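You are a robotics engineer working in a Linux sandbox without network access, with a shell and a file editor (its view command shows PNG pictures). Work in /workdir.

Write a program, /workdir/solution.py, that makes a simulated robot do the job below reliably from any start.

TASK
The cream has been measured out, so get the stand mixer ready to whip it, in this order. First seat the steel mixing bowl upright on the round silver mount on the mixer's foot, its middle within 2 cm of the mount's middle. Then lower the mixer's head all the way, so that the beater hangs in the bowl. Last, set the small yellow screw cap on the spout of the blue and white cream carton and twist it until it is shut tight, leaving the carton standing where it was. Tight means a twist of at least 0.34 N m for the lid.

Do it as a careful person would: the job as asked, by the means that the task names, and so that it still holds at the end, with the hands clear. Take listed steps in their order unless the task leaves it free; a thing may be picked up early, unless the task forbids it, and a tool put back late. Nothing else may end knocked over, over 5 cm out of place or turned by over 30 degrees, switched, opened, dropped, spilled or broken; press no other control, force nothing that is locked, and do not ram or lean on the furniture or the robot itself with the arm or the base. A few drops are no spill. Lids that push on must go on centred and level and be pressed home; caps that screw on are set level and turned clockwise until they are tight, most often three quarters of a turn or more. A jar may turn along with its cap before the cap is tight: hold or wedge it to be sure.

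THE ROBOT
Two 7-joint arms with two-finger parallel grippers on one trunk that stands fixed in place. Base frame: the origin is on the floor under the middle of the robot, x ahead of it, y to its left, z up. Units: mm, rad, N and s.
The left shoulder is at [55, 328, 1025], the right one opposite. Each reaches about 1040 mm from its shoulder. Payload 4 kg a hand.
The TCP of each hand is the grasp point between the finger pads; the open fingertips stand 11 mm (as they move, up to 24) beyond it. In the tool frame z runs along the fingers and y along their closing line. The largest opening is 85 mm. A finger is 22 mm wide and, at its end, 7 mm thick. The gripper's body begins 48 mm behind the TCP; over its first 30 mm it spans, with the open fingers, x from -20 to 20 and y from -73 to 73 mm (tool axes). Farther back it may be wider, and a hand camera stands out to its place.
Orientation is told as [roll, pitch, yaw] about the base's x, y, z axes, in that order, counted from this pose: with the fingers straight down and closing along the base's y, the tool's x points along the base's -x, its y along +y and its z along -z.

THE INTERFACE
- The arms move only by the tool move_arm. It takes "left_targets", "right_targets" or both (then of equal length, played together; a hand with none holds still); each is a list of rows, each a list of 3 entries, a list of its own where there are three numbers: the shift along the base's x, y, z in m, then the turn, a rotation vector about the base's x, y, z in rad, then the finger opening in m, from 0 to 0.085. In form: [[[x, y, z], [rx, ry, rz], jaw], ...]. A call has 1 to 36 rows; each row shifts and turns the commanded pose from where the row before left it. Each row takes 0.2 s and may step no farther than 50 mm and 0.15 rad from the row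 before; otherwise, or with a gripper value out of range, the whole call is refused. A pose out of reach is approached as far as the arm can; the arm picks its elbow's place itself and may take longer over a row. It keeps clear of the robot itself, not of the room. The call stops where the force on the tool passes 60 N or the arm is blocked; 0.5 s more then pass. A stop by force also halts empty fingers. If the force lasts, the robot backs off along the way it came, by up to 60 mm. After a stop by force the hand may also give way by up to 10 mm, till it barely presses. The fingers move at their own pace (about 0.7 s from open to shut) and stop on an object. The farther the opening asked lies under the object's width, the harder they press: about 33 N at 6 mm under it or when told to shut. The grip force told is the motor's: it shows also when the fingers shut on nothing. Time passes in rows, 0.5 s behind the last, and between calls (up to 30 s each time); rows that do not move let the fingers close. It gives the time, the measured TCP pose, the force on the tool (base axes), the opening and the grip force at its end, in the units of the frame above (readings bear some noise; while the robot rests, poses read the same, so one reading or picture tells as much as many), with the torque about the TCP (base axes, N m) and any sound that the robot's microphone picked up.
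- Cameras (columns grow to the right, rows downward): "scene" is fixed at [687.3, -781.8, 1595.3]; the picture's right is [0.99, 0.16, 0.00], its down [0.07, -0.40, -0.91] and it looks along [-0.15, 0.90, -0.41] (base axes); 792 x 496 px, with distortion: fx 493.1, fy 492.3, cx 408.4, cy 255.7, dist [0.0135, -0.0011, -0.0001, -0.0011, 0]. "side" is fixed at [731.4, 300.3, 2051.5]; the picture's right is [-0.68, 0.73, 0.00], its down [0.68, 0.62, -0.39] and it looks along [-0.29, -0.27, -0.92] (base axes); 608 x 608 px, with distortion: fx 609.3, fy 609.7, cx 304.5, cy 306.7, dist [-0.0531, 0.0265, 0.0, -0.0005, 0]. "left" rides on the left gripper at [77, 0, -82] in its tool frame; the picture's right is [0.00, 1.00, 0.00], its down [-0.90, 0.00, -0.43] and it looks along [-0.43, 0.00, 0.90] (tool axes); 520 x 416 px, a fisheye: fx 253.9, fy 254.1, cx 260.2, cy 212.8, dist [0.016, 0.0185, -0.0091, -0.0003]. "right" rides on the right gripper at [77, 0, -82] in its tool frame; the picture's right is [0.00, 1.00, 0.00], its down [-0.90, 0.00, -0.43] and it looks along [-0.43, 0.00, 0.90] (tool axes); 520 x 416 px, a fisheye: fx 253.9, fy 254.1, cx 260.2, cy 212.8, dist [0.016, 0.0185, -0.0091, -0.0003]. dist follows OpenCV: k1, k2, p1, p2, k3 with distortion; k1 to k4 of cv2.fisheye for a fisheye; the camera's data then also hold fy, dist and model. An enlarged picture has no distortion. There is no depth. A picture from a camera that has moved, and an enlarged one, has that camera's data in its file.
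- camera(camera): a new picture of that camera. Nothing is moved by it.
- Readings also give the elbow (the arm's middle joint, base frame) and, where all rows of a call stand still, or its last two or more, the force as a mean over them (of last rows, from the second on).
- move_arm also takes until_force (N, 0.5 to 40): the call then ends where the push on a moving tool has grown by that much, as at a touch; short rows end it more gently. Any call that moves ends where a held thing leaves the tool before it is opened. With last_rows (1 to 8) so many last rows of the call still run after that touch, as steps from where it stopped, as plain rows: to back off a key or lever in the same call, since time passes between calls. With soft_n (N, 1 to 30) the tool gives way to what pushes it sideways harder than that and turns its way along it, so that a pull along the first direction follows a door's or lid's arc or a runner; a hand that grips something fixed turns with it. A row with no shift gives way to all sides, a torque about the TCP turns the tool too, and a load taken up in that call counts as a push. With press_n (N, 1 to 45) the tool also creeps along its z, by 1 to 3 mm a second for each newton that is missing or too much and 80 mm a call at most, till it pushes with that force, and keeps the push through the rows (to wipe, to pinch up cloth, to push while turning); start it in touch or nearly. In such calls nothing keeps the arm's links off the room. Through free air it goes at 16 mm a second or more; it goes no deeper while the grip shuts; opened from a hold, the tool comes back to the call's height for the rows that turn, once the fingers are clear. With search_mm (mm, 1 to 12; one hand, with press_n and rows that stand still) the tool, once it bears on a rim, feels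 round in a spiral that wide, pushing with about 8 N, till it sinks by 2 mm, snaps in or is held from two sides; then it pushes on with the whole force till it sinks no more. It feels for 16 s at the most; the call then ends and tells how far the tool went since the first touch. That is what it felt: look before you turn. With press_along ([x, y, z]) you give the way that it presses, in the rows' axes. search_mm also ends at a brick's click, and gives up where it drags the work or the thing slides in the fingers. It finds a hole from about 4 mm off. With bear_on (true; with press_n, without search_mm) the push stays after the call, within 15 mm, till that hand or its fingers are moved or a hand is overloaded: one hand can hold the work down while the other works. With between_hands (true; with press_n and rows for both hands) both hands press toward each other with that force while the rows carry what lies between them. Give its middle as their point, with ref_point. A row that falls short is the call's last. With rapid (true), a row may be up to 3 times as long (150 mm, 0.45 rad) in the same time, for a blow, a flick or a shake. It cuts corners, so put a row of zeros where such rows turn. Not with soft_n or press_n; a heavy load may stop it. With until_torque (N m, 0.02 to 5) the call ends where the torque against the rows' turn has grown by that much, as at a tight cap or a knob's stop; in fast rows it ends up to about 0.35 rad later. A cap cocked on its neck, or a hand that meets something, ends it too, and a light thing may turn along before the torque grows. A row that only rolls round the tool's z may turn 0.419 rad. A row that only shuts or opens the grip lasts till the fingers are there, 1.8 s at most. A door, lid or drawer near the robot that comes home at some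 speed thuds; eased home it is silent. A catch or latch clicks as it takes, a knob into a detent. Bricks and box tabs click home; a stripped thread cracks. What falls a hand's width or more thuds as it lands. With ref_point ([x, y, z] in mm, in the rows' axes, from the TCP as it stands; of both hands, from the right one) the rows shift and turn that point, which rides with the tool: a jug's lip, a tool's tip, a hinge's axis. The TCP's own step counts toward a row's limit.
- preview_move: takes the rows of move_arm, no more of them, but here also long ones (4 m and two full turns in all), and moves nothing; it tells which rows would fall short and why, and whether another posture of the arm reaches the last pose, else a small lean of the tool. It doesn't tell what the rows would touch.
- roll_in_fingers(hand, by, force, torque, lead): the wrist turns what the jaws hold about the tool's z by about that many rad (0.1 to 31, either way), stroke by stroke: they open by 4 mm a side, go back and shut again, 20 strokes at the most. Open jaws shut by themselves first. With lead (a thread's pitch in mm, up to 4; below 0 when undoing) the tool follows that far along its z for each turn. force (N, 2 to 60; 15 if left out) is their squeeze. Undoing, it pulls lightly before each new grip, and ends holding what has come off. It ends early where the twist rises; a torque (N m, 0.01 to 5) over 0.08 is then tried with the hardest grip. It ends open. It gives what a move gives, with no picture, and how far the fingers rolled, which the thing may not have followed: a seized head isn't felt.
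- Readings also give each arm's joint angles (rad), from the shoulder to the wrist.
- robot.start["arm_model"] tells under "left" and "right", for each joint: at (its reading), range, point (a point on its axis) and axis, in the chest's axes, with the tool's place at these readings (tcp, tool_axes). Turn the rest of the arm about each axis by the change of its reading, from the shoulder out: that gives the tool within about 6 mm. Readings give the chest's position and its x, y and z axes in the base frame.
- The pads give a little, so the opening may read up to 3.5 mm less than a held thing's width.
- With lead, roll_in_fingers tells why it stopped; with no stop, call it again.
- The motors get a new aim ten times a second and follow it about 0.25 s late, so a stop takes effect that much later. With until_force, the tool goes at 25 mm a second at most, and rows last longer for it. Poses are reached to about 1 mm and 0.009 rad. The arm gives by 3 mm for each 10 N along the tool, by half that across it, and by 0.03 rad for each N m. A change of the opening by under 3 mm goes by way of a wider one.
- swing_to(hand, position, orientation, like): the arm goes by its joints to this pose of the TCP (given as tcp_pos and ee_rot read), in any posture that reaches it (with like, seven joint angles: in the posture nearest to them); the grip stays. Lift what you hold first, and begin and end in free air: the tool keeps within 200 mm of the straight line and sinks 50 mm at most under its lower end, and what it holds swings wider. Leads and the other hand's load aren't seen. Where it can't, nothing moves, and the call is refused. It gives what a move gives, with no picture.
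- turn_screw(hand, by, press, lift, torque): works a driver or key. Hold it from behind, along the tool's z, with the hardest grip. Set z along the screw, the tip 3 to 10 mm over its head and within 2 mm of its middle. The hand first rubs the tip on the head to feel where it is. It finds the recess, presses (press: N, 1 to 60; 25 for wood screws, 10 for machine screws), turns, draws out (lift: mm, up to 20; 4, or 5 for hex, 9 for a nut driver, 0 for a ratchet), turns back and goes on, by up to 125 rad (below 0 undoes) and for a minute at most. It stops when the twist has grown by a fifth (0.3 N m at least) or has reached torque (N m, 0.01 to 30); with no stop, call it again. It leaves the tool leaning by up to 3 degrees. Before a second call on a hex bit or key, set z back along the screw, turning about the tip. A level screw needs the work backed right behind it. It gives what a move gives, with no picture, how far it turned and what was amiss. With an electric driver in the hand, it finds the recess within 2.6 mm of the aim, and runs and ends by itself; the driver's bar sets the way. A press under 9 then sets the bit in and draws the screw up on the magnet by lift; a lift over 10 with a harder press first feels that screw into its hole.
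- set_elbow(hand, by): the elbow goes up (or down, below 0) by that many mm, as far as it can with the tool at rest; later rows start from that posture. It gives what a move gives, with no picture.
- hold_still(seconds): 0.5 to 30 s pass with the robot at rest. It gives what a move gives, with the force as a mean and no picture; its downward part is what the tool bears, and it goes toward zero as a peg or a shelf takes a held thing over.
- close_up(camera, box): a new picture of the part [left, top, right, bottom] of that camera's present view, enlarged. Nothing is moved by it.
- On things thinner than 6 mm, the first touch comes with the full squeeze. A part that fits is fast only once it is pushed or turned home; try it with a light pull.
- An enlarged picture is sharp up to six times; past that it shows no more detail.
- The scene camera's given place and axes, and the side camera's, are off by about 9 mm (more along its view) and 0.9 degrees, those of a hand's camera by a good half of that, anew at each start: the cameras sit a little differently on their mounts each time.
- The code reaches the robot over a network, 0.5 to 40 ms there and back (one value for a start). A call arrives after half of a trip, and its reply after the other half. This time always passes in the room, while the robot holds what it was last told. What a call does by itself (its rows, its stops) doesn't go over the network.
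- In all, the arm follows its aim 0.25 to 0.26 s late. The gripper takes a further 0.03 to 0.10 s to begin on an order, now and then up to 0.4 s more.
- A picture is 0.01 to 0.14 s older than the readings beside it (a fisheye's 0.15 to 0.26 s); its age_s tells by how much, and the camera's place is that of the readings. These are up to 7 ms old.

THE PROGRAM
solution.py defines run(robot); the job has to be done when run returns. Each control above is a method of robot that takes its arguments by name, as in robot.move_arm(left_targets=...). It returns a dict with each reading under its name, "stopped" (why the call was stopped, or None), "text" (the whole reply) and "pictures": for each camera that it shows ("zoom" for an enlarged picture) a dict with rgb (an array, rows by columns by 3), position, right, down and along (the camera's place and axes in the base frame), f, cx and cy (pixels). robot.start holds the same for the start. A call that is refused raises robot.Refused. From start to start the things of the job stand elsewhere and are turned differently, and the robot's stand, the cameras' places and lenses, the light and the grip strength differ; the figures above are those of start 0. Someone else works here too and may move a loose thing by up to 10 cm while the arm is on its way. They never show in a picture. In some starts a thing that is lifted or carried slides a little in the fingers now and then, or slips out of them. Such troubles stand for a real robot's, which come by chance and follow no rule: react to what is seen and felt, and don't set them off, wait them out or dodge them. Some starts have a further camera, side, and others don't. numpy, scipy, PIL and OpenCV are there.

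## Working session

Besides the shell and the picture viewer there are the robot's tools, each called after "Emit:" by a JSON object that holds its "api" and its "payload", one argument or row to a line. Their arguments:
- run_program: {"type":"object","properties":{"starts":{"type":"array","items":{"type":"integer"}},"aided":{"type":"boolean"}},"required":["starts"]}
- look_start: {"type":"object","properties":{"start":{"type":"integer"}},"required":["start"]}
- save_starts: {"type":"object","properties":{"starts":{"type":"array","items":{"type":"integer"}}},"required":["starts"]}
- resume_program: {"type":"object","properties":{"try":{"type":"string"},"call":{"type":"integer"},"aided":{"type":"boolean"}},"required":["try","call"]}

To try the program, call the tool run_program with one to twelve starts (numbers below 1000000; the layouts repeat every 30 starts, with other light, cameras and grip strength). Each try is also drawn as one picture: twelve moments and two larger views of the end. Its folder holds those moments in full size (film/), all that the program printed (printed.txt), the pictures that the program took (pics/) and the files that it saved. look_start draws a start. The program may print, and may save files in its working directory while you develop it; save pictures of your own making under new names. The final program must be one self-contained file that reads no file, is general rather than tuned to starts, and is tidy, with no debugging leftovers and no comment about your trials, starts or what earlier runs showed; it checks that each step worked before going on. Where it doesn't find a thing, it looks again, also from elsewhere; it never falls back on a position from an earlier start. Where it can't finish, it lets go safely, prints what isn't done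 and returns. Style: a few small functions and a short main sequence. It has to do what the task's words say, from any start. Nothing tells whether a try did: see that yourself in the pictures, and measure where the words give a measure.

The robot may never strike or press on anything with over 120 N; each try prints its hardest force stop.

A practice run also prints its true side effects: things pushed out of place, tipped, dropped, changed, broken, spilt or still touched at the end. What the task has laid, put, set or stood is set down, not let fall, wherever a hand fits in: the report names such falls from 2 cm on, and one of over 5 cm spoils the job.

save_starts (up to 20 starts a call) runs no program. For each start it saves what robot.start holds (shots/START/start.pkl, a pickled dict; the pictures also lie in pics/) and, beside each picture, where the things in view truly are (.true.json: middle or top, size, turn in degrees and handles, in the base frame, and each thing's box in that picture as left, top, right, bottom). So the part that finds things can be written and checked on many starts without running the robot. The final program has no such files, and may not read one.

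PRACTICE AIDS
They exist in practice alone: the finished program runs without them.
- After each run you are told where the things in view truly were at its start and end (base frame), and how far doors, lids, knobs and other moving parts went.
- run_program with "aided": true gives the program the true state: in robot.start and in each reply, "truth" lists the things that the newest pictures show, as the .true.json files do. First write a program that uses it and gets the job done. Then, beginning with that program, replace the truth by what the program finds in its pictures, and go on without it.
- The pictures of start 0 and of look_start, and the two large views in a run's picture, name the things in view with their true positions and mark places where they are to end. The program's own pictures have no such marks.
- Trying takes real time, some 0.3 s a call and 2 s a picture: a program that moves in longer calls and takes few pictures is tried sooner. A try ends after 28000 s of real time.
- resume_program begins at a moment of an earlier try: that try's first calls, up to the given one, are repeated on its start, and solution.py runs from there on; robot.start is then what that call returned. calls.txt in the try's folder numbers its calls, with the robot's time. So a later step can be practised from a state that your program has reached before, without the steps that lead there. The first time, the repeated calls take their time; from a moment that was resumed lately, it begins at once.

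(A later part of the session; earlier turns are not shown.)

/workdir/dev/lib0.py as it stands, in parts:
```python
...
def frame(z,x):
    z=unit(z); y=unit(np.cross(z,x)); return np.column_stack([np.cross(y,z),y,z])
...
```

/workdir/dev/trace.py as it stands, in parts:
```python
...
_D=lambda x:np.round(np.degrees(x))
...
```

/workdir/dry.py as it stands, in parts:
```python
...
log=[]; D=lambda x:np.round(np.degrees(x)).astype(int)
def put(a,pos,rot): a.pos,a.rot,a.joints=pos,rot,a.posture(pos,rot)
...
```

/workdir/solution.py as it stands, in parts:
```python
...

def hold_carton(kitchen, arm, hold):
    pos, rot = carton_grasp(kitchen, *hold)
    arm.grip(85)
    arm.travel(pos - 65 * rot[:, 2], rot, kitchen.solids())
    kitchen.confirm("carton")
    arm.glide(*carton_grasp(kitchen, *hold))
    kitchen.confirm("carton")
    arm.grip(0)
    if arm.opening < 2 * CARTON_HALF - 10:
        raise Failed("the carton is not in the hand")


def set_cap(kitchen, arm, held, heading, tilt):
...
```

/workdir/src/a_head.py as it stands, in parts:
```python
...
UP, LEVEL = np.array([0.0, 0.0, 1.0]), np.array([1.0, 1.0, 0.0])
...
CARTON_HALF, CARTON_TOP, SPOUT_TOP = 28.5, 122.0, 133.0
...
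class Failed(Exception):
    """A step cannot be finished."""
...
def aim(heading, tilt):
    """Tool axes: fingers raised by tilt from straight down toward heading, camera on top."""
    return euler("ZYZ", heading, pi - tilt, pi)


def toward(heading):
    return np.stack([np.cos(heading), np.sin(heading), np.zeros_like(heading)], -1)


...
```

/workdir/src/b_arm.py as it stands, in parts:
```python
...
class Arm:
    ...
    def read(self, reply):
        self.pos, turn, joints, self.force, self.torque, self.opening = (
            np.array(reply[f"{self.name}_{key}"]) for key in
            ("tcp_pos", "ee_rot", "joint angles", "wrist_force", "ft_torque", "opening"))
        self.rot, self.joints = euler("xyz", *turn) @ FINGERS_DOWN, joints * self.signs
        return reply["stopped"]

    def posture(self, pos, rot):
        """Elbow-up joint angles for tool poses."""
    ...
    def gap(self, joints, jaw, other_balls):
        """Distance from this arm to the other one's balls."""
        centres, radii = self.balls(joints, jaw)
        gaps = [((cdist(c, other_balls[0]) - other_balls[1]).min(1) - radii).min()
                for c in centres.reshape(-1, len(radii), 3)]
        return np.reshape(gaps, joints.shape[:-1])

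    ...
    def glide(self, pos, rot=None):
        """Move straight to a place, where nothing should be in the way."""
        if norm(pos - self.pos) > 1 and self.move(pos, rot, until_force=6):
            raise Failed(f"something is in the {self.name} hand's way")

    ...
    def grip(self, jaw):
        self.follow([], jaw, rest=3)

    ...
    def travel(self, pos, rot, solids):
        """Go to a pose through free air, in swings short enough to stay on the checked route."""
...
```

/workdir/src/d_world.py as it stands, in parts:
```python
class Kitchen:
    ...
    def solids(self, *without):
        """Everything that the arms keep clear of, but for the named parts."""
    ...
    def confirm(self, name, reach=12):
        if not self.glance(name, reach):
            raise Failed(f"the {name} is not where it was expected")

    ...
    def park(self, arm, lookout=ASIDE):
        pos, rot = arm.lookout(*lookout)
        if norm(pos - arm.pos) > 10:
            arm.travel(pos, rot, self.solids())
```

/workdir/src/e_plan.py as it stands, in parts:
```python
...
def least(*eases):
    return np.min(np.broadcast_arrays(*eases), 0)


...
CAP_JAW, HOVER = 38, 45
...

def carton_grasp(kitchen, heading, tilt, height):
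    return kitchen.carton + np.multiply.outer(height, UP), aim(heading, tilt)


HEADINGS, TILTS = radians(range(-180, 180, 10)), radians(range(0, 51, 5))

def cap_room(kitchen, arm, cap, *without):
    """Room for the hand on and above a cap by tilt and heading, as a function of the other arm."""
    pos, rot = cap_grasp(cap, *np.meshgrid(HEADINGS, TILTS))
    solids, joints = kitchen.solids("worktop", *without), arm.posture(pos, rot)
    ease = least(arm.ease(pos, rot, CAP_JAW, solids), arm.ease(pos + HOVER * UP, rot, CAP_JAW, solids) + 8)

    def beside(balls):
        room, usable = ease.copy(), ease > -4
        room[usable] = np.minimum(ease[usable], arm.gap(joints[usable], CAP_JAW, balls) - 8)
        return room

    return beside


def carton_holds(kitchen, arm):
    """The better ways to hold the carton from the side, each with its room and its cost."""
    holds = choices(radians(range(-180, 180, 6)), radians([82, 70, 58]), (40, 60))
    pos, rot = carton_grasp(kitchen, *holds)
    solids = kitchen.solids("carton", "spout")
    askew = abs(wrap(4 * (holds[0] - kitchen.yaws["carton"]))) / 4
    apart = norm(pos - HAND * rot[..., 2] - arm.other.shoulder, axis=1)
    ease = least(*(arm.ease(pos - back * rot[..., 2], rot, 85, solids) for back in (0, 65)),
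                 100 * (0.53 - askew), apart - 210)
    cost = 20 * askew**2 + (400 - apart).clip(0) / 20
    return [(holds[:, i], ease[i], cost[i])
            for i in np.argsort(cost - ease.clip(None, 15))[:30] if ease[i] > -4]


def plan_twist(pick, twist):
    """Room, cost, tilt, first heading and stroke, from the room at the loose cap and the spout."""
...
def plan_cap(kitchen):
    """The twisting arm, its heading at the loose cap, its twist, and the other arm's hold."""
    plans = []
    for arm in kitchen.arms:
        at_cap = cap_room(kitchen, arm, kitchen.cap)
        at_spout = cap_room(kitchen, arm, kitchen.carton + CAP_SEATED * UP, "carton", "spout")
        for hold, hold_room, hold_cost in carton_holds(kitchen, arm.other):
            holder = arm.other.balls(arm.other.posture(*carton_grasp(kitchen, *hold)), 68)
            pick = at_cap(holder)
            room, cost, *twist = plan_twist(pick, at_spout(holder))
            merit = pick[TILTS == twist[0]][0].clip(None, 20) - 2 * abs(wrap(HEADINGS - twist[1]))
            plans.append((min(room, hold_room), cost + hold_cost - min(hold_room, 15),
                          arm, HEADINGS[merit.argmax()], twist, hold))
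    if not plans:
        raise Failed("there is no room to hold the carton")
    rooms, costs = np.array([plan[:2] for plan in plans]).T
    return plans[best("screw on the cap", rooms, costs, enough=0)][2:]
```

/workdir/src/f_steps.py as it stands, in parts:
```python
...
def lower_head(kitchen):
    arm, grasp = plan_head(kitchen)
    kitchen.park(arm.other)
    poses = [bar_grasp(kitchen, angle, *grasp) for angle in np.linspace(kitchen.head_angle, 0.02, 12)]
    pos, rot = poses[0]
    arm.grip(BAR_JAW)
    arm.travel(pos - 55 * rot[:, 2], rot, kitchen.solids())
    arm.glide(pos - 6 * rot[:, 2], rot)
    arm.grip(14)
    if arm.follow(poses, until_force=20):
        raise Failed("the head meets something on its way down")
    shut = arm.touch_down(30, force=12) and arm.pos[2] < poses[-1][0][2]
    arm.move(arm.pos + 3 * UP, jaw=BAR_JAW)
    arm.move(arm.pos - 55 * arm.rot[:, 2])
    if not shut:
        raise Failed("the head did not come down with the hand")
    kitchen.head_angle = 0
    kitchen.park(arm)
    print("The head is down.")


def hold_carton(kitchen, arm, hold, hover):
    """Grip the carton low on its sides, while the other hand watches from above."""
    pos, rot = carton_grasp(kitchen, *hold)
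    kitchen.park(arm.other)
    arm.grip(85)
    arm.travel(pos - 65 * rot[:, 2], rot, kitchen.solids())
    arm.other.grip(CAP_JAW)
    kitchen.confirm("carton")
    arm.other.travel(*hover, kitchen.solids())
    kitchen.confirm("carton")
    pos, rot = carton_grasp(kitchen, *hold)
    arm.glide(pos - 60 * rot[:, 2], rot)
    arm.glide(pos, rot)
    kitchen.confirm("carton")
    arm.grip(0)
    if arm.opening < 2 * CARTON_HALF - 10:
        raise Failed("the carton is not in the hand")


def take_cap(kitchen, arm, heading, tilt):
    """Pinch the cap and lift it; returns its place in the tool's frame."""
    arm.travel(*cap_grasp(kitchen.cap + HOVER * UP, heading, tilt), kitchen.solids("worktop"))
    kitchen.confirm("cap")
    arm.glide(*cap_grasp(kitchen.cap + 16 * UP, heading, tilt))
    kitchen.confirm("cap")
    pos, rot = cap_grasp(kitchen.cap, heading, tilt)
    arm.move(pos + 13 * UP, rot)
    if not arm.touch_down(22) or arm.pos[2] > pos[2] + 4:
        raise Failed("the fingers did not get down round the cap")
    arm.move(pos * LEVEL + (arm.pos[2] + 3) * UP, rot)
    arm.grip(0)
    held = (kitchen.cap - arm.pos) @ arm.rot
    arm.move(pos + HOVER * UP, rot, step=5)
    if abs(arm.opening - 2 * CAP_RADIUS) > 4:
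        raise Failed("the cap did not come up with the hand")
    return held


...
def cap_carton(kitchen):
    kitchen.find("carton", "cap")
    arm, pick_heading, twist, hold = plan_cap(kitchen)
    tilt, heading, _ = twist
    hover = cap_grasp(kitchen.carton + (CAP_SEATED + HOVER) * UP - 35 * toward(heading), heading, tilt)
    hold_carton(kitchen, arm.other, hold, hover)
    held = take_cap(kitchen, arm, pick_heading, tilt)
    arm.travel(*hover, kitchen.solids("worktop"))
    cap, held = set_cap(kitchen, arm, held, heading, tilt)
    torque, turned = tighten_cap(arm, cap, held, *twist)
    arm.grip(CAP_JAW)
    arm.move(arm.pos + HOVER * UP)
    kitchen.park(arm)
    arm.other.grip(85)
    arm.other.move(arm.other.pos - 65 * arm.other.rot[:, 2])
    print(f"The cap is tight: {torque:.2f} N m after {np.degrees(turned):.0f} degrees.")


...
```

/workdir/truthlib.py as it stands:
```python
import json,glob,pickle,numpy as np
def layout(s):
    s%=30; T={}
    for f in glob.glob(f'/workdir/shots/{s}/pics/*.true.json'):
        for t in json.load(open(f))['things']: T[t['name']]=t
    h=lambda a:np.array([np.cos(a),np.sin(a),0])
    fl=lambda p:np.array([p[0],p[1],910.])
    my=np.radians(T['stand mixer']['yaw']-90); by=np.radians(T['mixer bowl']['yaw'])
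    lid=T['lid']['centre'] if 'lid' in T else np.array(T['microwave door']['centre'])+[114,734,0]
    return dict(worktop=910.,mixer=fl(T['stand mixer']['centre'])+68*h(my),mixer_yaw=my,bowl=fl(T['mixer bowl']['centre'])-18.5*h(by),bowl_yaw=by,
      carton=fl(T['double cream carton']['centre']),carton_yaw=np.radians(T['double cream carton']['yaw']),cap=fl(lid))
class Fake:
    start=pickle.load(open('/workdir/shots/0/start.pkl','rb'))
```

```bash
cd /workdir && cat build.sh dry.sh dry.py dev/trace.py tr.sh; ls
```

```text
#!/bin/bash
cd /workdir; cat src/[a-f]_*.py > solution.py; [ "$1" = final ] || cat dev/trace.py >> solution.py; python -m py_compile solution.py
cd /workdir; export OMP_NUM_THREADS=1 OPENBLAS_NUM_THREADS=1; (python dry.py $1 $(seq 0 14) > my/d1.txt & python dry.py $1 $(seq 15 29) > my/d2.txt; wait); cat my/d1.txt my/d2.txt | tr -s ' '
import sys,time,glob
from truthlib import *
exec(''.join(open(f).read() for f in sorted(glob.glob('/workdir/src/[a-f]_*.py'))))
np.set_printoptions(precision=0,suppress=True)
log=[]; D=lambda x:np.round(np.degrees(x)).astype(int)
def put(a,pos,rot): a.pos,a.rot,a.joints=pos,rot,a.posture(pos,rot)
def follow(a,poses,jaw=None,**k):
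    if jaw is not None: a.jaw=jaw; a.opening=jaw if jaw else {'take_bowl':6,'hold_carton':57}.get(sys._getframe(2).f_code.co_name,27)
    for p in poses:
        put(a,*p); g=a.gap(a.joints,a.opening,a.other.balls(a.other.joints,a.other.opening))
        if g<5: log.append(f'GAP{g:.0f}')
        if norm(a.chain(a.joints)[2]-a.pos)>1: log.append('REACH')
def swing(a,j): a.joints=j; a.pos,a.rot=a.chain(j)[2:]
Arm.follow,Arm.swing=follow,swing
Arm.load=lambda a,n=3:np.array([[0,0,-7*(a.opening==6)],[0,0,0]])
def td(a,depth,force=4):
    w=sys._getframe(1).f_code.co_name
    put(a,a.pos-{'set_bowl_down':depth-15,'lower_head':8,'take_cap':14,'set_cap':10.5}.get(w,5)*UP,a.rot); return True
Arm.touch_down=td
Kitchen.glance=lambda *a:True
def tighten_cap(arm,cap,held,tilt,heading,stroke): put(arm,*cap_pose(cap,held,heading-stroke,tilt)); return .5,5
_b=best
def best(what,ease,cost,enough=20):
    i=_b(what,ease,cost,enough); log.append(f'{what[:4]}{ease[i]:.0f}'); return i
_r=Arm.route
def route(a,goal,solids):
    o=a.other.balls(a.other.joints,a.other.opening); room=lambda j:np.minimum(a.clearance(j,a.opening,solids),a.gap(j,a.opening,o))
    try: r=_r(a,goal,solids)
    except Failed: log.append(f'ends{room(np.array([a.joints,goal]))}'); raise
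    P=[a.joints,*r]; m=min(room(np.linspace(p,q,40)).min() for p,q in zip(P,P[1:]))
    if m<15: log.append(f'ROUTE:{sys._getframe(2).f_code.co_name}:{m:.0f}{room(np.array([a.joints,goal]))}')
    return r
Arm.route=route
for nm,fm in dict(plan_bowl_release=lambda r:f'{D(r[:2])}{r[2]:+.0f}',plan_head=lambda r:f'{r[0].name[0]}{D(r[1][0])},{r[1][1]}',plan_cap=lambda r:f'{r[0].name[0]}{D(r[1])}{D(r[2][:2])}').items():
    def mk(f,fm):
        def g(*a): r=f(*a); log.append(fm(r)) if fm(r) not in log else log.pop(); return r
        return g
    globals()[nm]=mk(globals()[nm],fm)
_print=print; print=lambda *a:0
def dry(s,seed=0):
    k=Kitchen(Fake); L=layout(s); k.__dict__.update(L); k.yaws={n:L[n+'_yaw'] for n in('mixer','bowl','carton')}; k.fence_off(); log.clear(); t=time.time()
    if seed:
        rng=np.random.default_rng(seed*100+s); n=rng.choice(['bowl','carton','cap']); p0=L[n]; ax=euler('Z',L['bowl_yaw']-pi/2)
        for _ in range(200):
            p=p0+rng.uniform(50,100)*toward(rng.uniform(0,7)); r={'bowl':100,'carton':45,'cap':20}[n]; w=(p-L['cap'])@ax+[720,240,0]
            if distance(p+30*UP,k.solids('worktop',n,*{'bowl':['handle','unseen'],'carton':['spout'],'cap':[]}[n]))>r+10 and 400+r*.7<w[0]<980 and w[1]<335 and np.hypot(max(592-w[0],0),max(w[1]+307,0))>r and (n=='cap' or norm(p-L['cap'])>r+20): setattr(k,n,p); log.append(f'{n}{(p-p0)[:2]}'); break
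    for a in k.arms: put(a,*a.lookout(*ACROSS)); a.opening=a.jaw=5
    try:
        for st in (seat_bowl,lower_head,cap_carton,let_go): st(k); log.append('|')
    except Failed as e: log.append('FAIL '+str(e))
    _print(s,*log,f'{time.time()-t:.0f}s',flush=True)
if __name__=='__main__':
    for s in (map(int,sys.argv[2:]) if sys.argv[2:] else range(30)): dry(s,int(sys.argv[1]))


# ---- development tracing
import pickle as _pk, sys as _sys, time as _time
np.set_printoptions(precision=1,suppress=True,linewidth=250)
_log=open('trace.txt','w'); _views=[]
def _say(*a): print(*a,file=_log,flush=True)
def _where():
    f=_sys._getframe(2); o=[]
    while f and f.f_code.co_name!='run':
        if f.f_code.co_name[0] not in '<_': o.append(f.f_code.co_name)
        f=f.f_back
    return '/'.join([n for n in o[::-1] if n not in('follow','attempt')][1:4])
class _Robot:
    def __init__(s,r): s.r=r; s.start=r.start; s.Refused=r.Refused; s.n=0
    def __getattr__(s,name):
        def _call(**k):
            s.n+=1
            try: r=getattr(s.r,name)(**k)
            except s.r.Refused as e: _say(f'#{s.n} {name} REFUSED {e}'); raise
            for t in r.get('truth',[]): _T[t['name']]=t
            h=k.get('hand') or ('left' if 'left_targets' in k else 'right' if 'right_targets' in k else None)
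            if h:
                ex=[l[:170] for l in r['text'].split('\n') if not l.startswith(('left_','right_','chest','clock','left joints','right joints'))]
                _say(f"#{s.n} {r['clock']} {h[0]} {_where()} {np.array(r[h+'_tcp_pos'])} F{np.array(r[h+'_wrist_force'])} T{r[h+'_ft_torque']} o{r[h+'_opening']} g{r[h+'_gripper_force']}",*ex)
            return r
        return _call
_T={}
_names={'bowl':'mixer bowl','mixer':'stand mixer','carton':'double cream carton','cap':'lid'}
_match=match
def match(name,shots,centre,reach,yaws,cell):
    r=_match(name,shots,centre,reach,yaws,cell); t=_T.get(_names.get(name)); e=''
    if t:
        p=np.array(t['centre']); y=radians(t['yaw'])
        p=p+(68*toward(y-pi/2) if name=='mixer' else -18.5*toward(y) if name=='bowl' else 0)
        e=f"err{(r[1]-p)[:2]} true z{p[2]} yaw{t['yaw']} tilt{t['tilt']}"
    _say(f'   see {name} {shots[0][0].arm.name[0] if len(shots)==1 and shots[0] else ""} {r[0]:.2f} {r[1]} {np.degrees(r[2]):.0f}',e)
    return r
_photograph=photograph
def photograph(arm,boxes):
    v=_photograph(arm,boxes)
    _views.extend((arm.robot.n,arm.name,_where(),x.rgb,x.pos,x.axes,x.lens,arm.pos,arm.rot,dict(_T)) for x in v); return v
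def _wrap(name,fmt):
    f=globals()[name]
    def _g(*a,**k):
        r=f(*a,**k); _say('  ',name,fmt(r,*a)); return r
    globals()[name]=_g
_D=lambda x:np.round(np.degrees(x))
_wrap('calibrate',lambda r,arms,v:f'{r:.1f} {arms[0].camera_error} {arms[1].camera_error}')
_wrap('best',lambda i,what,ease,*a:f'{what} ease {ease[i]:.0f}')
_wrap('plan_bowl_release',lambda r,*a:f'{_D(r[:2])} {r[2]}')
_wrap('plan_bowl_pick',lambda r,*a:f'{_D(r[0])} {r[1]}')
_wrap('plan_head',lambda r,*a:f'{r[0].name} {np.array(r[1])}')
_wrap('plan_cap',lambda r,*a:f'{r[0].name} {_D(r[1])} hold {_D(r[2][:2])} {r[2][2]}')
_load=Arm.load
def _l(s,count=3):
    r=_load(s,count)
    if count>1: _say(f'   load {s.name[0]} F{r[0]} T{np.round(r[1]*100)} other T{np.round(np.array(s.robot.last[s.other.name+"_ft_torque"])*100) if 0 else ""}')
    return r
Arm.load=_l
_Failed=Failed.__init__
Failed.__init__=lambda s,m:(_say('!! FAILED',m),_Failed(s,m))[1]
_run=run
def run(robot):
    for t in robot.start.get('truth',[]): _T[t['name']]=t
    try: _run(_Robot(robot))
    finally: _pk.dump(_views,open('views.pkl','wb'))
#!/bin/bash
# tr.sh dir from_pattern [to_pattern]
grep -v 'swing\|park/' /workdir/runs/$1/trace.txt | sed -n "/$2/,/${3:-zzzz}/p" | sed -E 's/stopped in row ([0-9]+) \([a-z]+ hand\): the force on the tool changed.*/TOUCH\1/; s/ +/ /g; s/\[ /[/g; s/ other T//; s/ g[0-9.-]+//; s/\/move//' | cut -c1-${W:-200}
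__pycache__
build.sh
cam.py
dev
dry.py
dry.sh
kin.py
m1.py
m2.py
m3.py
mont.py
my
pics
runs
shots
show.sh
solution.py
src
start0
summ.py
t1.py
t2.py
t3.py
t4.py
t5.py
t6.py
t7.py
tplan.py
tr.sh
truthlib.py
tsee.py
tv.py
```

```bash
cd /workdir && cat truthlib.py && python -c "
from truthlib import *
np.set_printoptions(precision=0,suppress=True)
for s in range(30):
    L=layout(s); print(s,'cap',L['cap'][:2],'carton',L['carton'][:2],round(np.degrees(L['carton_yaw'])%90),'mixer',L['mixer'][:2],round(np.degrees(L['mixer_yaw'])),'bowl',L['bowl'][:2])
"; ls shots | head -50; ls runs
```

```text
import json,glob,pickle,numpy as np
def layout(s):
    s%=30; T={}
    for f in glob.glob(f'/workdir/shots/{s}/pics/*.true.json'):
        for t in json.load(open(f))['things']: T[t['name']]=t
    h=lambda a:np.array([np.cos(a),np.sin(a),0])
    fl=lambda p:np.array([p[0],p[1],910.])
    my=np.radians(T['stand mixer']['yaw']-90); by=np.radians(T['mixer bowl']['yaw'])
    lid=T['lid']['centre'] if 'lid' in T else np.array(T['microwave door']['centre'])+[114,734,0]
    return dict(worktop=910.,mixer=fl(T['stand mixer']['centre'])+68*h(my),mixer_yaw=my,bowl=fl(T['mixer bowl']['centre'])-18.5*h(by),bowl_yaw=by,
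      carton=fl(T['double cream carton']['centre']),carton_yaw=np.radians(T['double cream carton']['yaw']),cap=fl(lid))
class Fake:
    start=pickle.load(open('/workdir/shots/0/start.pkl','rb'))
0 cap [720. 240.] carton [599. 285.] 67 mixer [620.  20.] -180 bowl [ 515. -242.]
1 cap [375. 643.] carton [179. 573.] 37 mixer [460. 417.] -135 bowl [570. 158.]
2 cap [720. 140.] carton [801. 118.] 46 mixer [620. -80.] -180 bowl [ 515. -342.]
3 cap [720. 240.] carton [461. 214.] 89 mixer [620.  20.] -180 bowl [ 503. -262.]
4 cap [770. 140.] carton [781. 233.] 5 mixer [612. -35.] -180 bowl [ 551. -324.]
5 cap [670. 240.] carton [509. 266.] 43 mixer [586.  34.] -170 bowl [ 448. -260.]
6 cap [770. 190.] carton [657. 221.] 66 mixer [670. -30.] -180 bowl [ 565. -292.]
7 cap [770. 140.] carton [802. 227.] 54 mixer [670. -80.] -180 bowl [ 565. -342.]
8 cap [770. 240.] carton [679. 280.] 78 mixer [696.  68.] -178 bowl [ 549. -250.]
9 cap [720. 190.] carton [676. 269.] 16 mixer [620. -30.] -180 bowl [ 515. -292.]
10 cap [720. 190.] carton [500. 246.] 89 mixer [620. -30.] -180 bowl [ 515. -292.]
11 cap [670. 140.] carton [611. 155.] 11 mixer [688. -30.] -180 bowl [ 465. -342.]
12 cap [820. 190.] carton [683. 263.] 27 mixer [720. -30.] -180 bowl [ 615. -292.]
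13 cap [770. 240.] carton [547. 318.] 77 mixer [670.  20.] -180 bowl [ 565. -242.]
14 cap [720. 140.] carton [515.  96.] 22 mixer [620. -80.] -180 bowl [ 515. -342.]
15 cap [720. 190.] carton [450.  33.] 6 mixer [620. -30.] -180 bowl [ 515. -292.]
16 cap [670. 190.] carton [561. 223.] 69 mixer [ 718. -141.] -107 bowl [ 449. -308.]
17 cap [720. 240.] carton [545. 212.] 15 mixer [ 774. -108.] -94 bowl [ 515. -242.]
18 cap [670. 190.] carton [415.  65.] 7 mixer [594.  -4.] -174 bowl [ 451. -308.]
19 cap [720. 190.] carton [617. 192.] 42 mixer [620. -30.] -180 bowl [ 515. -292.]
20 cap [720. 190.] carton [543. 242.] 87 mixer [620. -30.] -180 bowl [ 498. -312.]
21 cap [720. 290.] carton [469. 240.] 86 mixer [620.  70.] -180 bowl [ 515. -192.]
22 cap [720. 190.] carton [729. 255.] 0 mixer [620. -30.] -180 bowl [ 498. -318.]
23 cap [820. 190.] carton [707. 234.] 59 mixer [720. -30.] -180 bowl [ 600. -308.]
24 cap [770. 140.] carton [825. 208.] 83 mixer [670. -80.] -180 bowl [ 565. -342.]
25 cap [720. 190.] carton [713. 249.] 80 mixer [620. -30.] -180 bowl [ 515. -292.]
26 cap [670. 190.] carton [565. 172.] 2 mixer [794. -92.] -94 bowl [ 520. -196.]
27 cap [720. 190.] carton [518. 275.] 48 mixer [620. -30.] -180 bowl [ 515. -292.]
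28 cap [670. 240.] carton [463. 266.] 50 mixer [ 710. -101.] -90 bowl [ 465. -242.]
29 cap [720. 240.] carton [605. 295.] 37 mixer [769. -92.] -89 bowl [ 501. -262.]
0
1
10
11
12
13
14
15
16
17
18
19
2
20
21
22
23
24
25
26
27
28
29
3
4
5
6
7
8
9
003_start2
004_start2
005_start2
006_start0
007_start0
008_start1
008_start11
009_start1
009_start11
010_start13
010_start24
010_start3
010_start31
010_start41
010_start46
010_start52
010_start88
011_start0
012_start0
012_start12
012_start3
012_start88
013_start0
014_start0
015_start0
```

View /workdir/start0/pics/000_side.png

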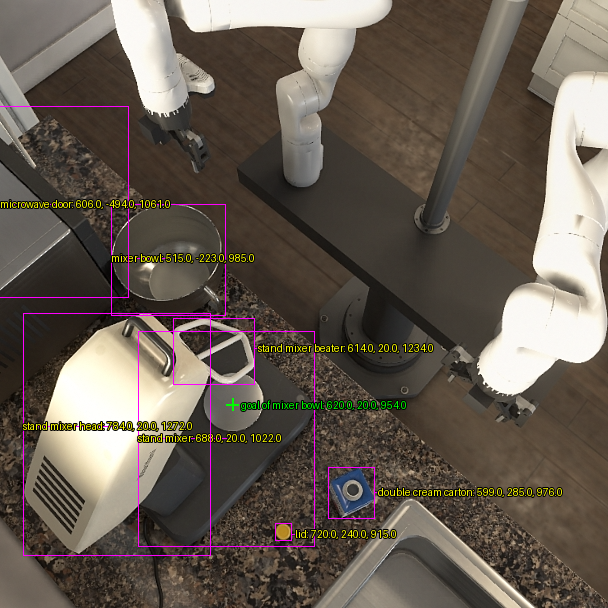

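```bash
cd /workdir && python - <<'EOF'
import re
p='src/e_plan.py'; s=open(p).read()
a=s.index('def carton_grasp'); b=s.index('HEADINGS, TILTS')
s=s[:a]+'''def carton_grasp(kitchen, heading, tilt, height, back=0):
    """Tool pose that holds the carton's sides, or stands back from that."""
    rot = aim(heading, tilt)
    return kitchen.carton + np.multiply.outer(height, UP) - np.expand_dims(back, -1) * rot[..., 2], rot


def carton_wait(kitchen, heading, *hold):
    """Tool pose short of the carton, and short of the cap that the other hand has yet to fetch."""
    beyond_cap = toward(heading) @ (kitchen.carton - kitchen.cap)
    return carton_grasp(kitchen, heading, *hold, np.clip(beyond_cap + 130, 65, 220))


'''+s[b:]
s=s.replace('''    ease = least(*(arm.ease(pos - back * rot[..., 2], rot, 85, solids) for back in (0, 65)),
                 100 * (0.53 - askew), apart - 210)''','''    way_in = np.linspace(carton_wait(kitchen, *holds)[0], pos, 4)
    ease = least(*arm.ease(way_in, rot, 85, solids), 100 * (0.53 - askew), apart - 210)''')
s=s.replace('''            holder = arm.other.balls(arm.other.posture(*carton_grasp(kitchen, *hold)), 68)
            pick = at_cap(holder)
            room, cost, *twist = plan_twist(pick, at_spout(holder))
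''','''            pick = at_cap(*carton_wait(kitchen, *hold))
            room, cost, *twist = plan_twist(pick, at_spout(*carton_grasp(kitchen, *hold)))
''')
s=s.replace('''    def beside(balls):
        room, usable = ease.copy(), ease > -4
''','''    def beside(*other_pose):
        room, usable, balls = ease.copy(), ease > -4, arm.other.balls(arm.other.posture(*other_pose), 75)
''')
open(p,'w').write(s)
p='src/f_steps.py'; s=open(p).read()
a=s.index('def hold_carton'); b=s.index('def take_cap')
s=s[:a]+'''def hold_carton(kitchen, arm, hold):
    """Grip the carton low on its sides, while the other hand watches from above."""
    for back in (60, 0):
        kitchen.confirm("carton")
        arm.glide(*carton_grasp(kitchen, *hold, back))
    kitchen.confirm("carton")
    arm.grip(0)
    if arm.opening < 2 * CARTON_HALF - 10:
        raise Failed("the carton is not in the hand")


'''+s[b:]
s=s.replace('''    hold_carton(kitchen, arm.other, hold, hover)
    held = take_cap(kitchen, arm, pick_heading, tilt)
    arm.travel(*hover, kitchen.solids("worktop"))
''','''    kitchen.park(arm)
    arm.other.grip(85)
    arm.other.travel(*carton_wait(kitchen, *hold), kitchen.solids())
    held = take_cap(kitchen, arm, pick_heading, tilt)
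    arm.travel(*hover, kitchen.solids("worktop"))
    hold_carton(kitchen, arm.other, hold)
''')
s=s.replace('''returns its place in the tool's frame."""
    arm.travel(''','''returns its place in the tool's frame."""
    arm.grip(CAP_JAW)
    arm.travel(''')
open(p,'w').write(s)
s=open('dry.py').read()
s=s.replace("f'{r[0].name[0]}{D(r[1])}{D(r[2][:2])}'","f'{r[0].name[0]}{D(r[1])}{D(r[2])}h{D(r[3][:2])}{r[3][2]:.0f}'")
s=s.replace('''    for p in poses:
        put(a,*p); g=''','''    for p in poses:
        g0=min(a.gap(a.posture(q,p[1]),a.opening,a.other.balls(a.other.joints,a.other.opening)) for q in np.linspace(a.pos,p[0],6))
        if g0<5: log.append(f'gap{g0:.0f}')
        put(a,*p); g=''')
open('dry.py','w').write(s)
s=open('dev/trace.py').read()
s=s.replace("{_D(r[1])} hold {_D(r[2][:2])} {r[2][2]}","{_D(r[1])} twist {_D(r[2])} hold {_D(r[3][:2])} {r[3][2]}")
open('dev/trace.py','w').write(s)
EOF
bash dry.sh 0
```

```text
0 seat14 [48 46]+1 carr19 | lowe38 r0,0.6 | scre9 l80[ 5 80 80]h[42 82]60 | | 4s
1 seat14 [90 46]+1 carr19 | lowe9 l0,0.3 | scre9 l-20[ 10 -20 70]h[108 82]60 ROUTE:cap_carton:14[65. 14.] | | 7s
2 seat14 [48 46]+1 carr19 | lowe38 l-10,0.6 | scre8 l20[30 10 50]h[-18 82]60 ROUTE:take_cap:4[152. 4.] gap4 gap4 GAP4 ROUTE:cap_carton:4[ 4. 38.] | | 3s
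3 seat14 [48 46]+1 carr19 | lowe38 r0,0.6 | scre12 l-60[ 10 -60 110]h[66 82]60 | | 4s
4 seat14 [48 46]+1 carr19 | lowe39 l0,0.6 | scre1 l0[25 20 50]h[ 0 82]60 | | 3s
5 seat14 [54 46]+1 carr18 | lowe36 r-10,0.6 | scre12 l80[ 5 80 80]h[42 82]60 | | 4s
6 seat14 [48 46]+1 carr19 | lowe31 r0,0.6 | scre12 l0[10 30 70]h[-6 82]60 | | 3s
7 seat14 [48 46]+1 carr19 | lowe35 r-10,0.6 | scre9 l0[30 30 40]h[30 82]60 ROUTE:take_cap:10[356. 10.] ROUTE:cap_carton:11[11. 46.] | | 3s
8 seat14 [48 46]+1 carr19 | lowe30 l0,0.6 | scre5 l-60[10 40 80]h[ 0 82]60 ROUTE:take_cap:0[150. 0.] ROUTE:cap_carton:0[ 0. 44.] | | 3s
9 seat14 [48 46]+1 carr19 | lowe39 l0,0.6 | scre12 l60[10 60 70]h[24 82]60 | | 3s
10 seat14 [48 46]+1 carr19 | lowe39 l0,0.6 | scre12 l-60[ 10 -60 100]h[66 82]60 | | 4s
11 seat14 [48 46]+1 carr18 | lowe33 r0,0.6 | scre-0 l-150[10 60 70]h[24 82]60 | | 4s
12 seat14 [48 46]+1 carr19 | lowe28 l-20,0.6 | scre12 l10[20 60 60]h[30 82]60 | | 3s
13 seat14 [48 46]+1 carr19 | lowe33 l0,0.6 | scre12 l-40[ 10 -50 100]h[72 82]60 | | 4s
14 seat14 [48 46]+1 carr19 | lowe38 l-10,0.6 | scre10 l40[ 5 50 80]h[12 82]60 | | 4s
15 seat14 [48 46]+1 carr19 | lowe39 l0,0.6 | scre12 l-90[ 5 -120 60]h[ 6 82]60 | | 4s
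16 seat14 [30 46]-1 carr18 | lowe43 l-80,0.0 | scre12 l-60[ 10 -50 100]h[72 82]60 | | 4s
17 seat14 [42 46]-1 carr18 | lowe38 l-90,0.0 | scre12 l-30[ 10 -30 110]h[96 82]60 | | 4s
18 seat14 [54 46]+1 carr19 | lowe35 r-10,0.6 | scre12 l70[10 50 70]h[12 82]60 | | 4s
19 seat14 [48 46]+1 carr19 | lowe39 l0,0.6 | scre11 l40[ 5 70 80]h[30 82]60 | | 4s
20 seat14 [48 46]+1 carr19 | lowe39 l0,0.6 | scre11 r20[30 80 60]h[-90 82]60 | | 4s
21 seat14 [48 46]+1 carr19 | lowe33 l10,0.6 | scre8 l-60[ 10 -60 100]h[60 82]60 | | 4s
22 seat14 [48 46]+1 carr19 | lowe39 l0,0.6 | scre6 l40[25 30 60]h[ 0 82]60 | | 3s
23 seat14 [48 46]+1 carr19 | lowe28 l-20,0.6 | scre11 l10[20 20 60]h[-12 82]60 | | 3s
24 seat14 [48 46]+1 carr19 | lowe35 r-10,0.6 | scre12 l20[30 10 40]h[ 0 82]60 ROUTE:take_cap:11[201. 11.] ROUTE:cap_carton:11[11. 46.] | | 3s
25 seat14 [48 46]+1 carr19 | lowe39 l0,0.6 | scre2 l60[20 30 60]h[ 0 82]60 | | 3s
26 seat14 [42 46]-1 carr18 | lowe24 l-90,0.0 | scre12 l-30[ 10 -50 90]h[78 82]60 | | 4s
27 seat14 [48 46]+1 carr19 | lowe39 l0,0.6 | scre12 l60[ 5 90 80]h[54 82]60 | | 4s
28 seat14 [-66 46]+1 carr17 | lowe31 l-90,0.0 | scre12 l-60[ 10 -60 100]h[60 82]60 | | 4s
29 seat13 [-60 46]+1 carr19 | lowe40 l-90,0.0 | scre12 l20[ 5 80 80]h[42 82]60 | | 3s
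```

```bash
cd /workdir && python - <<'EOF'
p='src/e_plan.py'; s=open(p).read()
a=s.index('    solids, joints = kitchen.solids("worktop", *without)'); b=s.index('    return beside')
s=s[:a]+'''    solids, places = kitchen.solids("worktop", *without), np.array([pos, pos + HOVER * UP])
    low, high = arm.ease(places, rot, CAP_JAW, solids)
    ease, joints = least(low, high + 8), arm.posture(places, rot)

    def beside(*other_pose):
        room, usable, balls = ease.copy(), ease > -4, arm.other.balls(arm.other.posture(*other_pose), 75)
        room[usable] = least(ease[usable], *arm.gap(joints[:, usable], CAP_JAW, balls) - 8)
        return room

'''+s[b:]
open(p,'w').write(s)
EOF
bash dry.sh 0 | sed -E 's/seat.*scre/scre/'; ./build.sh
```

```text
0 scre9 l80[ 5 80 80]h[42 82]60 | | 4s
1 scre9 l-20[ 10 -20 70]h[108 82]60 ROUTE:cap_carton:14[65. 14.] | | 7s
2 scre8 l20[30 10 50]h[-18 82]60 ROUTE:take_cap:4[152. 4.] gap4 gap4 GAP4 ROUTE:cap_carton:4[ 4. 38.] | | 3s
3 scre12 l-60[ 10 -60 110]h[66 82]60 | | 5s
4 scre1 l0[25 20 50]h[ 0 82]60 | | 3s
5 scre12 l80[ 5 80 80]h[42 82]60 | | 5s
6 scre12 l0[10 30 70]h[-6 82]60 | | 3s
7 scre9 l0[30 30 40]h[30 82]60 ROUTE:take_cap:10[356. 10.] ROUTE:cap_carton:11[11. 46.] | | 3s
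8 scre5 l-60[10 40 80]h[ 0 82]60 ROUTE:take_cap:0[150. 0.] ROUTE:cap_carton:0[ 0. 44.] | | 3s
9 scre12 l60[10 60 70]h[24 82]60 | | 3s
10 scre12 l-60[ 10 -60 100]h[66 82]60 | | 5s
11 scre-0 l-150[10 60 70]h[24 82]60 | | 4s
12 scre12 l10[20 60 60]h[30 82]60 | | 3s
13 scre12 l-40[ 10 -50 100]h[72 82]60 | | 4s
14 scre10 l40[ 5 50 80]h[12 82]60 | | 5s
15 scre12 l-90[ 5 -120 60]h[ 6 82]60 | | 5s
16 scre12 l-60[ 10 -50 100]h[72 82]60 | | 5s
17 scre12 l-30[ 10 -30 110]h[96 82]60 | | 4s
18 scre12 l70[10 50 70]h[12 82]60 | | 5s
19 scre11 l40[ 5 70 80]h[30 82]60 | | 4s
20 scre11 r20[30 80 60]h[-90 82]60 | | 5s
21 scre8 l-60[ 10 -60 100]h[60 82]60 | | 5s
22 scre6 l40[25 30 60]h[ 0 82]60 | | 3s
23 scre11 l10[20 20 60]h[-12 82]60 | | 3s
24 scre12 l20[30 10 40]h[ 0 82]60 ROUTE:take_cap:11[201. 11.] ROUTE:cap_carton:11[11. 46.] | | 3s
25 scre2 l60[20 30 60]h[ 0 82]60 | | 3s
26 scre12 l-30[ 10 -50 90]h[78 82]60 | | 4s
27 scre12 l60[ 5 90 80]h[54 82]60 | | 4s
28 scre12 l-60[ 10 -60 100]h[60 82]60 | | 4s
29 scre12 l20[ 5 80 80]h[42 82]60 | | 4s
```

Emit:
{"api": "run_program", "payload": {
  "starts": [0],
  "aided": true
}}

```text
start 0: the program crashed; ended at 747 s after 471 calls; force stops 0; side effects: cream carton is still touched; picture: runs/016_start0/film.png
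truly, at the start (base frame, mm): mixer bowl middle [515.0, -223.0, 985.0], turned 90.0 degrees; stand mixer middle [688.0, 20.0, 1022.0], turned -90.0 degrees; stand mixer head middle [784.0, 20.0, 1272.0], turned to 50.0 degrees (shut 0.0, open 50.0); double cream carton middle [599.0, 285.0, 976.0], turned 67.0 degrees; microwave door middle [606.0, -494.0, 1061.0], turned to 0.0 degrees (shut 0.0, open 100.0); stand mixer beater middle [614.0, 20.0, 1234.0], turned to 0.0 degrees (shut 0.0, open 180.0); lid middle [720.0, 240.0, 915.0], turned 90.0 degrees
truly, at the end (base frame, mm): mixer bowl middle [611.0, 46.0, 1026.0], turned 123.0 degrees; stand mixer middle [688.0, 20.0, 1022.0], turned -90.0 degrees; stand mixer head middle [699.0, 20.0, 1196.0], turned to -0.0 degrees (shut 0.0, open 50.0); double cream carton middle [605.0, 281.0, 977.0], turned 30.0 degrees; lid middle [605.0, 281.0, 1041.0], turned 143.0 degrees; stand mixer beater middle [618.0, 20.0, 1041.0], turned to 0.0 degrees (shut 0.0, open 180.0); stand mixer speed dial middle [773.0, -53.0, 1198.0], turned to 0.0 degrees (shut 0.0, open 120.0); stand mixer cord middle [965.0, 164.0, 941.0]; stand mixer plug middle [1033.0, 210.0, 1080.0], turned -90.0 degrees
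truly, parts that move: stand mixer head turns from 0 (shut) to 50 (open) degrees: 50 at the start, -0 to 50 on the way, -0 at the end; microwave door turns from 0 (shut) to 100 (open) degrees: 0 at the start, 0 to 0 on the way, 0 at the end; stand mixer beater turns from 0 (shut) to 180 (open) degrees: 0 at the start, 0 to 0 on the way, 0 at the end; microwave turntable turns from 0 (shut) to 90 (open) degrees: 0 at the start, 0 to 0 on the way, 0 at the end; microwave time dial turns from 0 (shut) to 330 (open) degrees: -0 at the start, -0 to -0 on the way, -0 at the end; microwave stop button slides from 0 (shut) to 2 (open) mm: -0 at the start, -0 to -0 on the way, -0 at the end; stand mixer speed dial turns from 0 (shut) to 120 (open) degrees: 0 at the start, 0 to 0 on the way, 0 at the end; microwave start button slides from 0 (shut) to 2 (open) mm: -0 at the start, -0 to -0 on the way, -0 at the end
The bowl is seated, 11 mm from the mount's middle.
The head is down.
Trouble: the cap does not get tight
Traceback (most recent call last):
  File "solution.py", line 913, in attempt
    step(kitchen)
    ~~~~^^^^^^^^^
  File "solution.py", line 893, in cap_carton
    torque, turned = tighten_cap(arm, cap, held, *twist)
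                     ~~~~~~~~~~~^^^^^^^^^^^^^^^^^^^^^^^^
  File "solution.py", line 878, in tighten_cap
    raise Failed("the cap does not get tight")
<run_path>.Failed: the cap does not get tight

During handling of the above exception, another exception occurred:

Traceback (most recent call last):
  File "solution.py", line 992, in run
    try: _run(_Robot(robot))
         ~~~~^^^^^^^^^^^^^^^
  File "solution.py", line 924, in run
    if not attempt(step, kitchen, (Failed, robot.Refused)):
           ~~~~~~~^^^^^^^^^^^^^^^^^^^^^^^^^^^^^^^^^^^^^^^^
  File "solution.py", line 917, in attempt
    let_go(kitchen)
    ~~~~~~^^^^^^^^^
  File "solution.py", line 907, in let_go
    kitchen.park(arm)
    ~~~~~~~~~~~~^^^^^
  File "solution.py", line 519, in park
    arm.travel(pos, rot, self.solids())
    ~~~~~~~~~~^^^^^^^^^^^^^^^^^^^^^^^^^
  File "solution.py", line 261, in travel
    self.glide(self.way_out(self.pos, self.rot, solids))
    ~~~~~~~~~~^^^^^^^^^^^^^^^^^^^^^^^^^^^^^^^^^^^^^^^^^^
  File "solution.py", line 211, in glide
    raise Failed(f"something is in the {self.name} hand's way")
<run_path>.Failed: something is in the left hand's way
```

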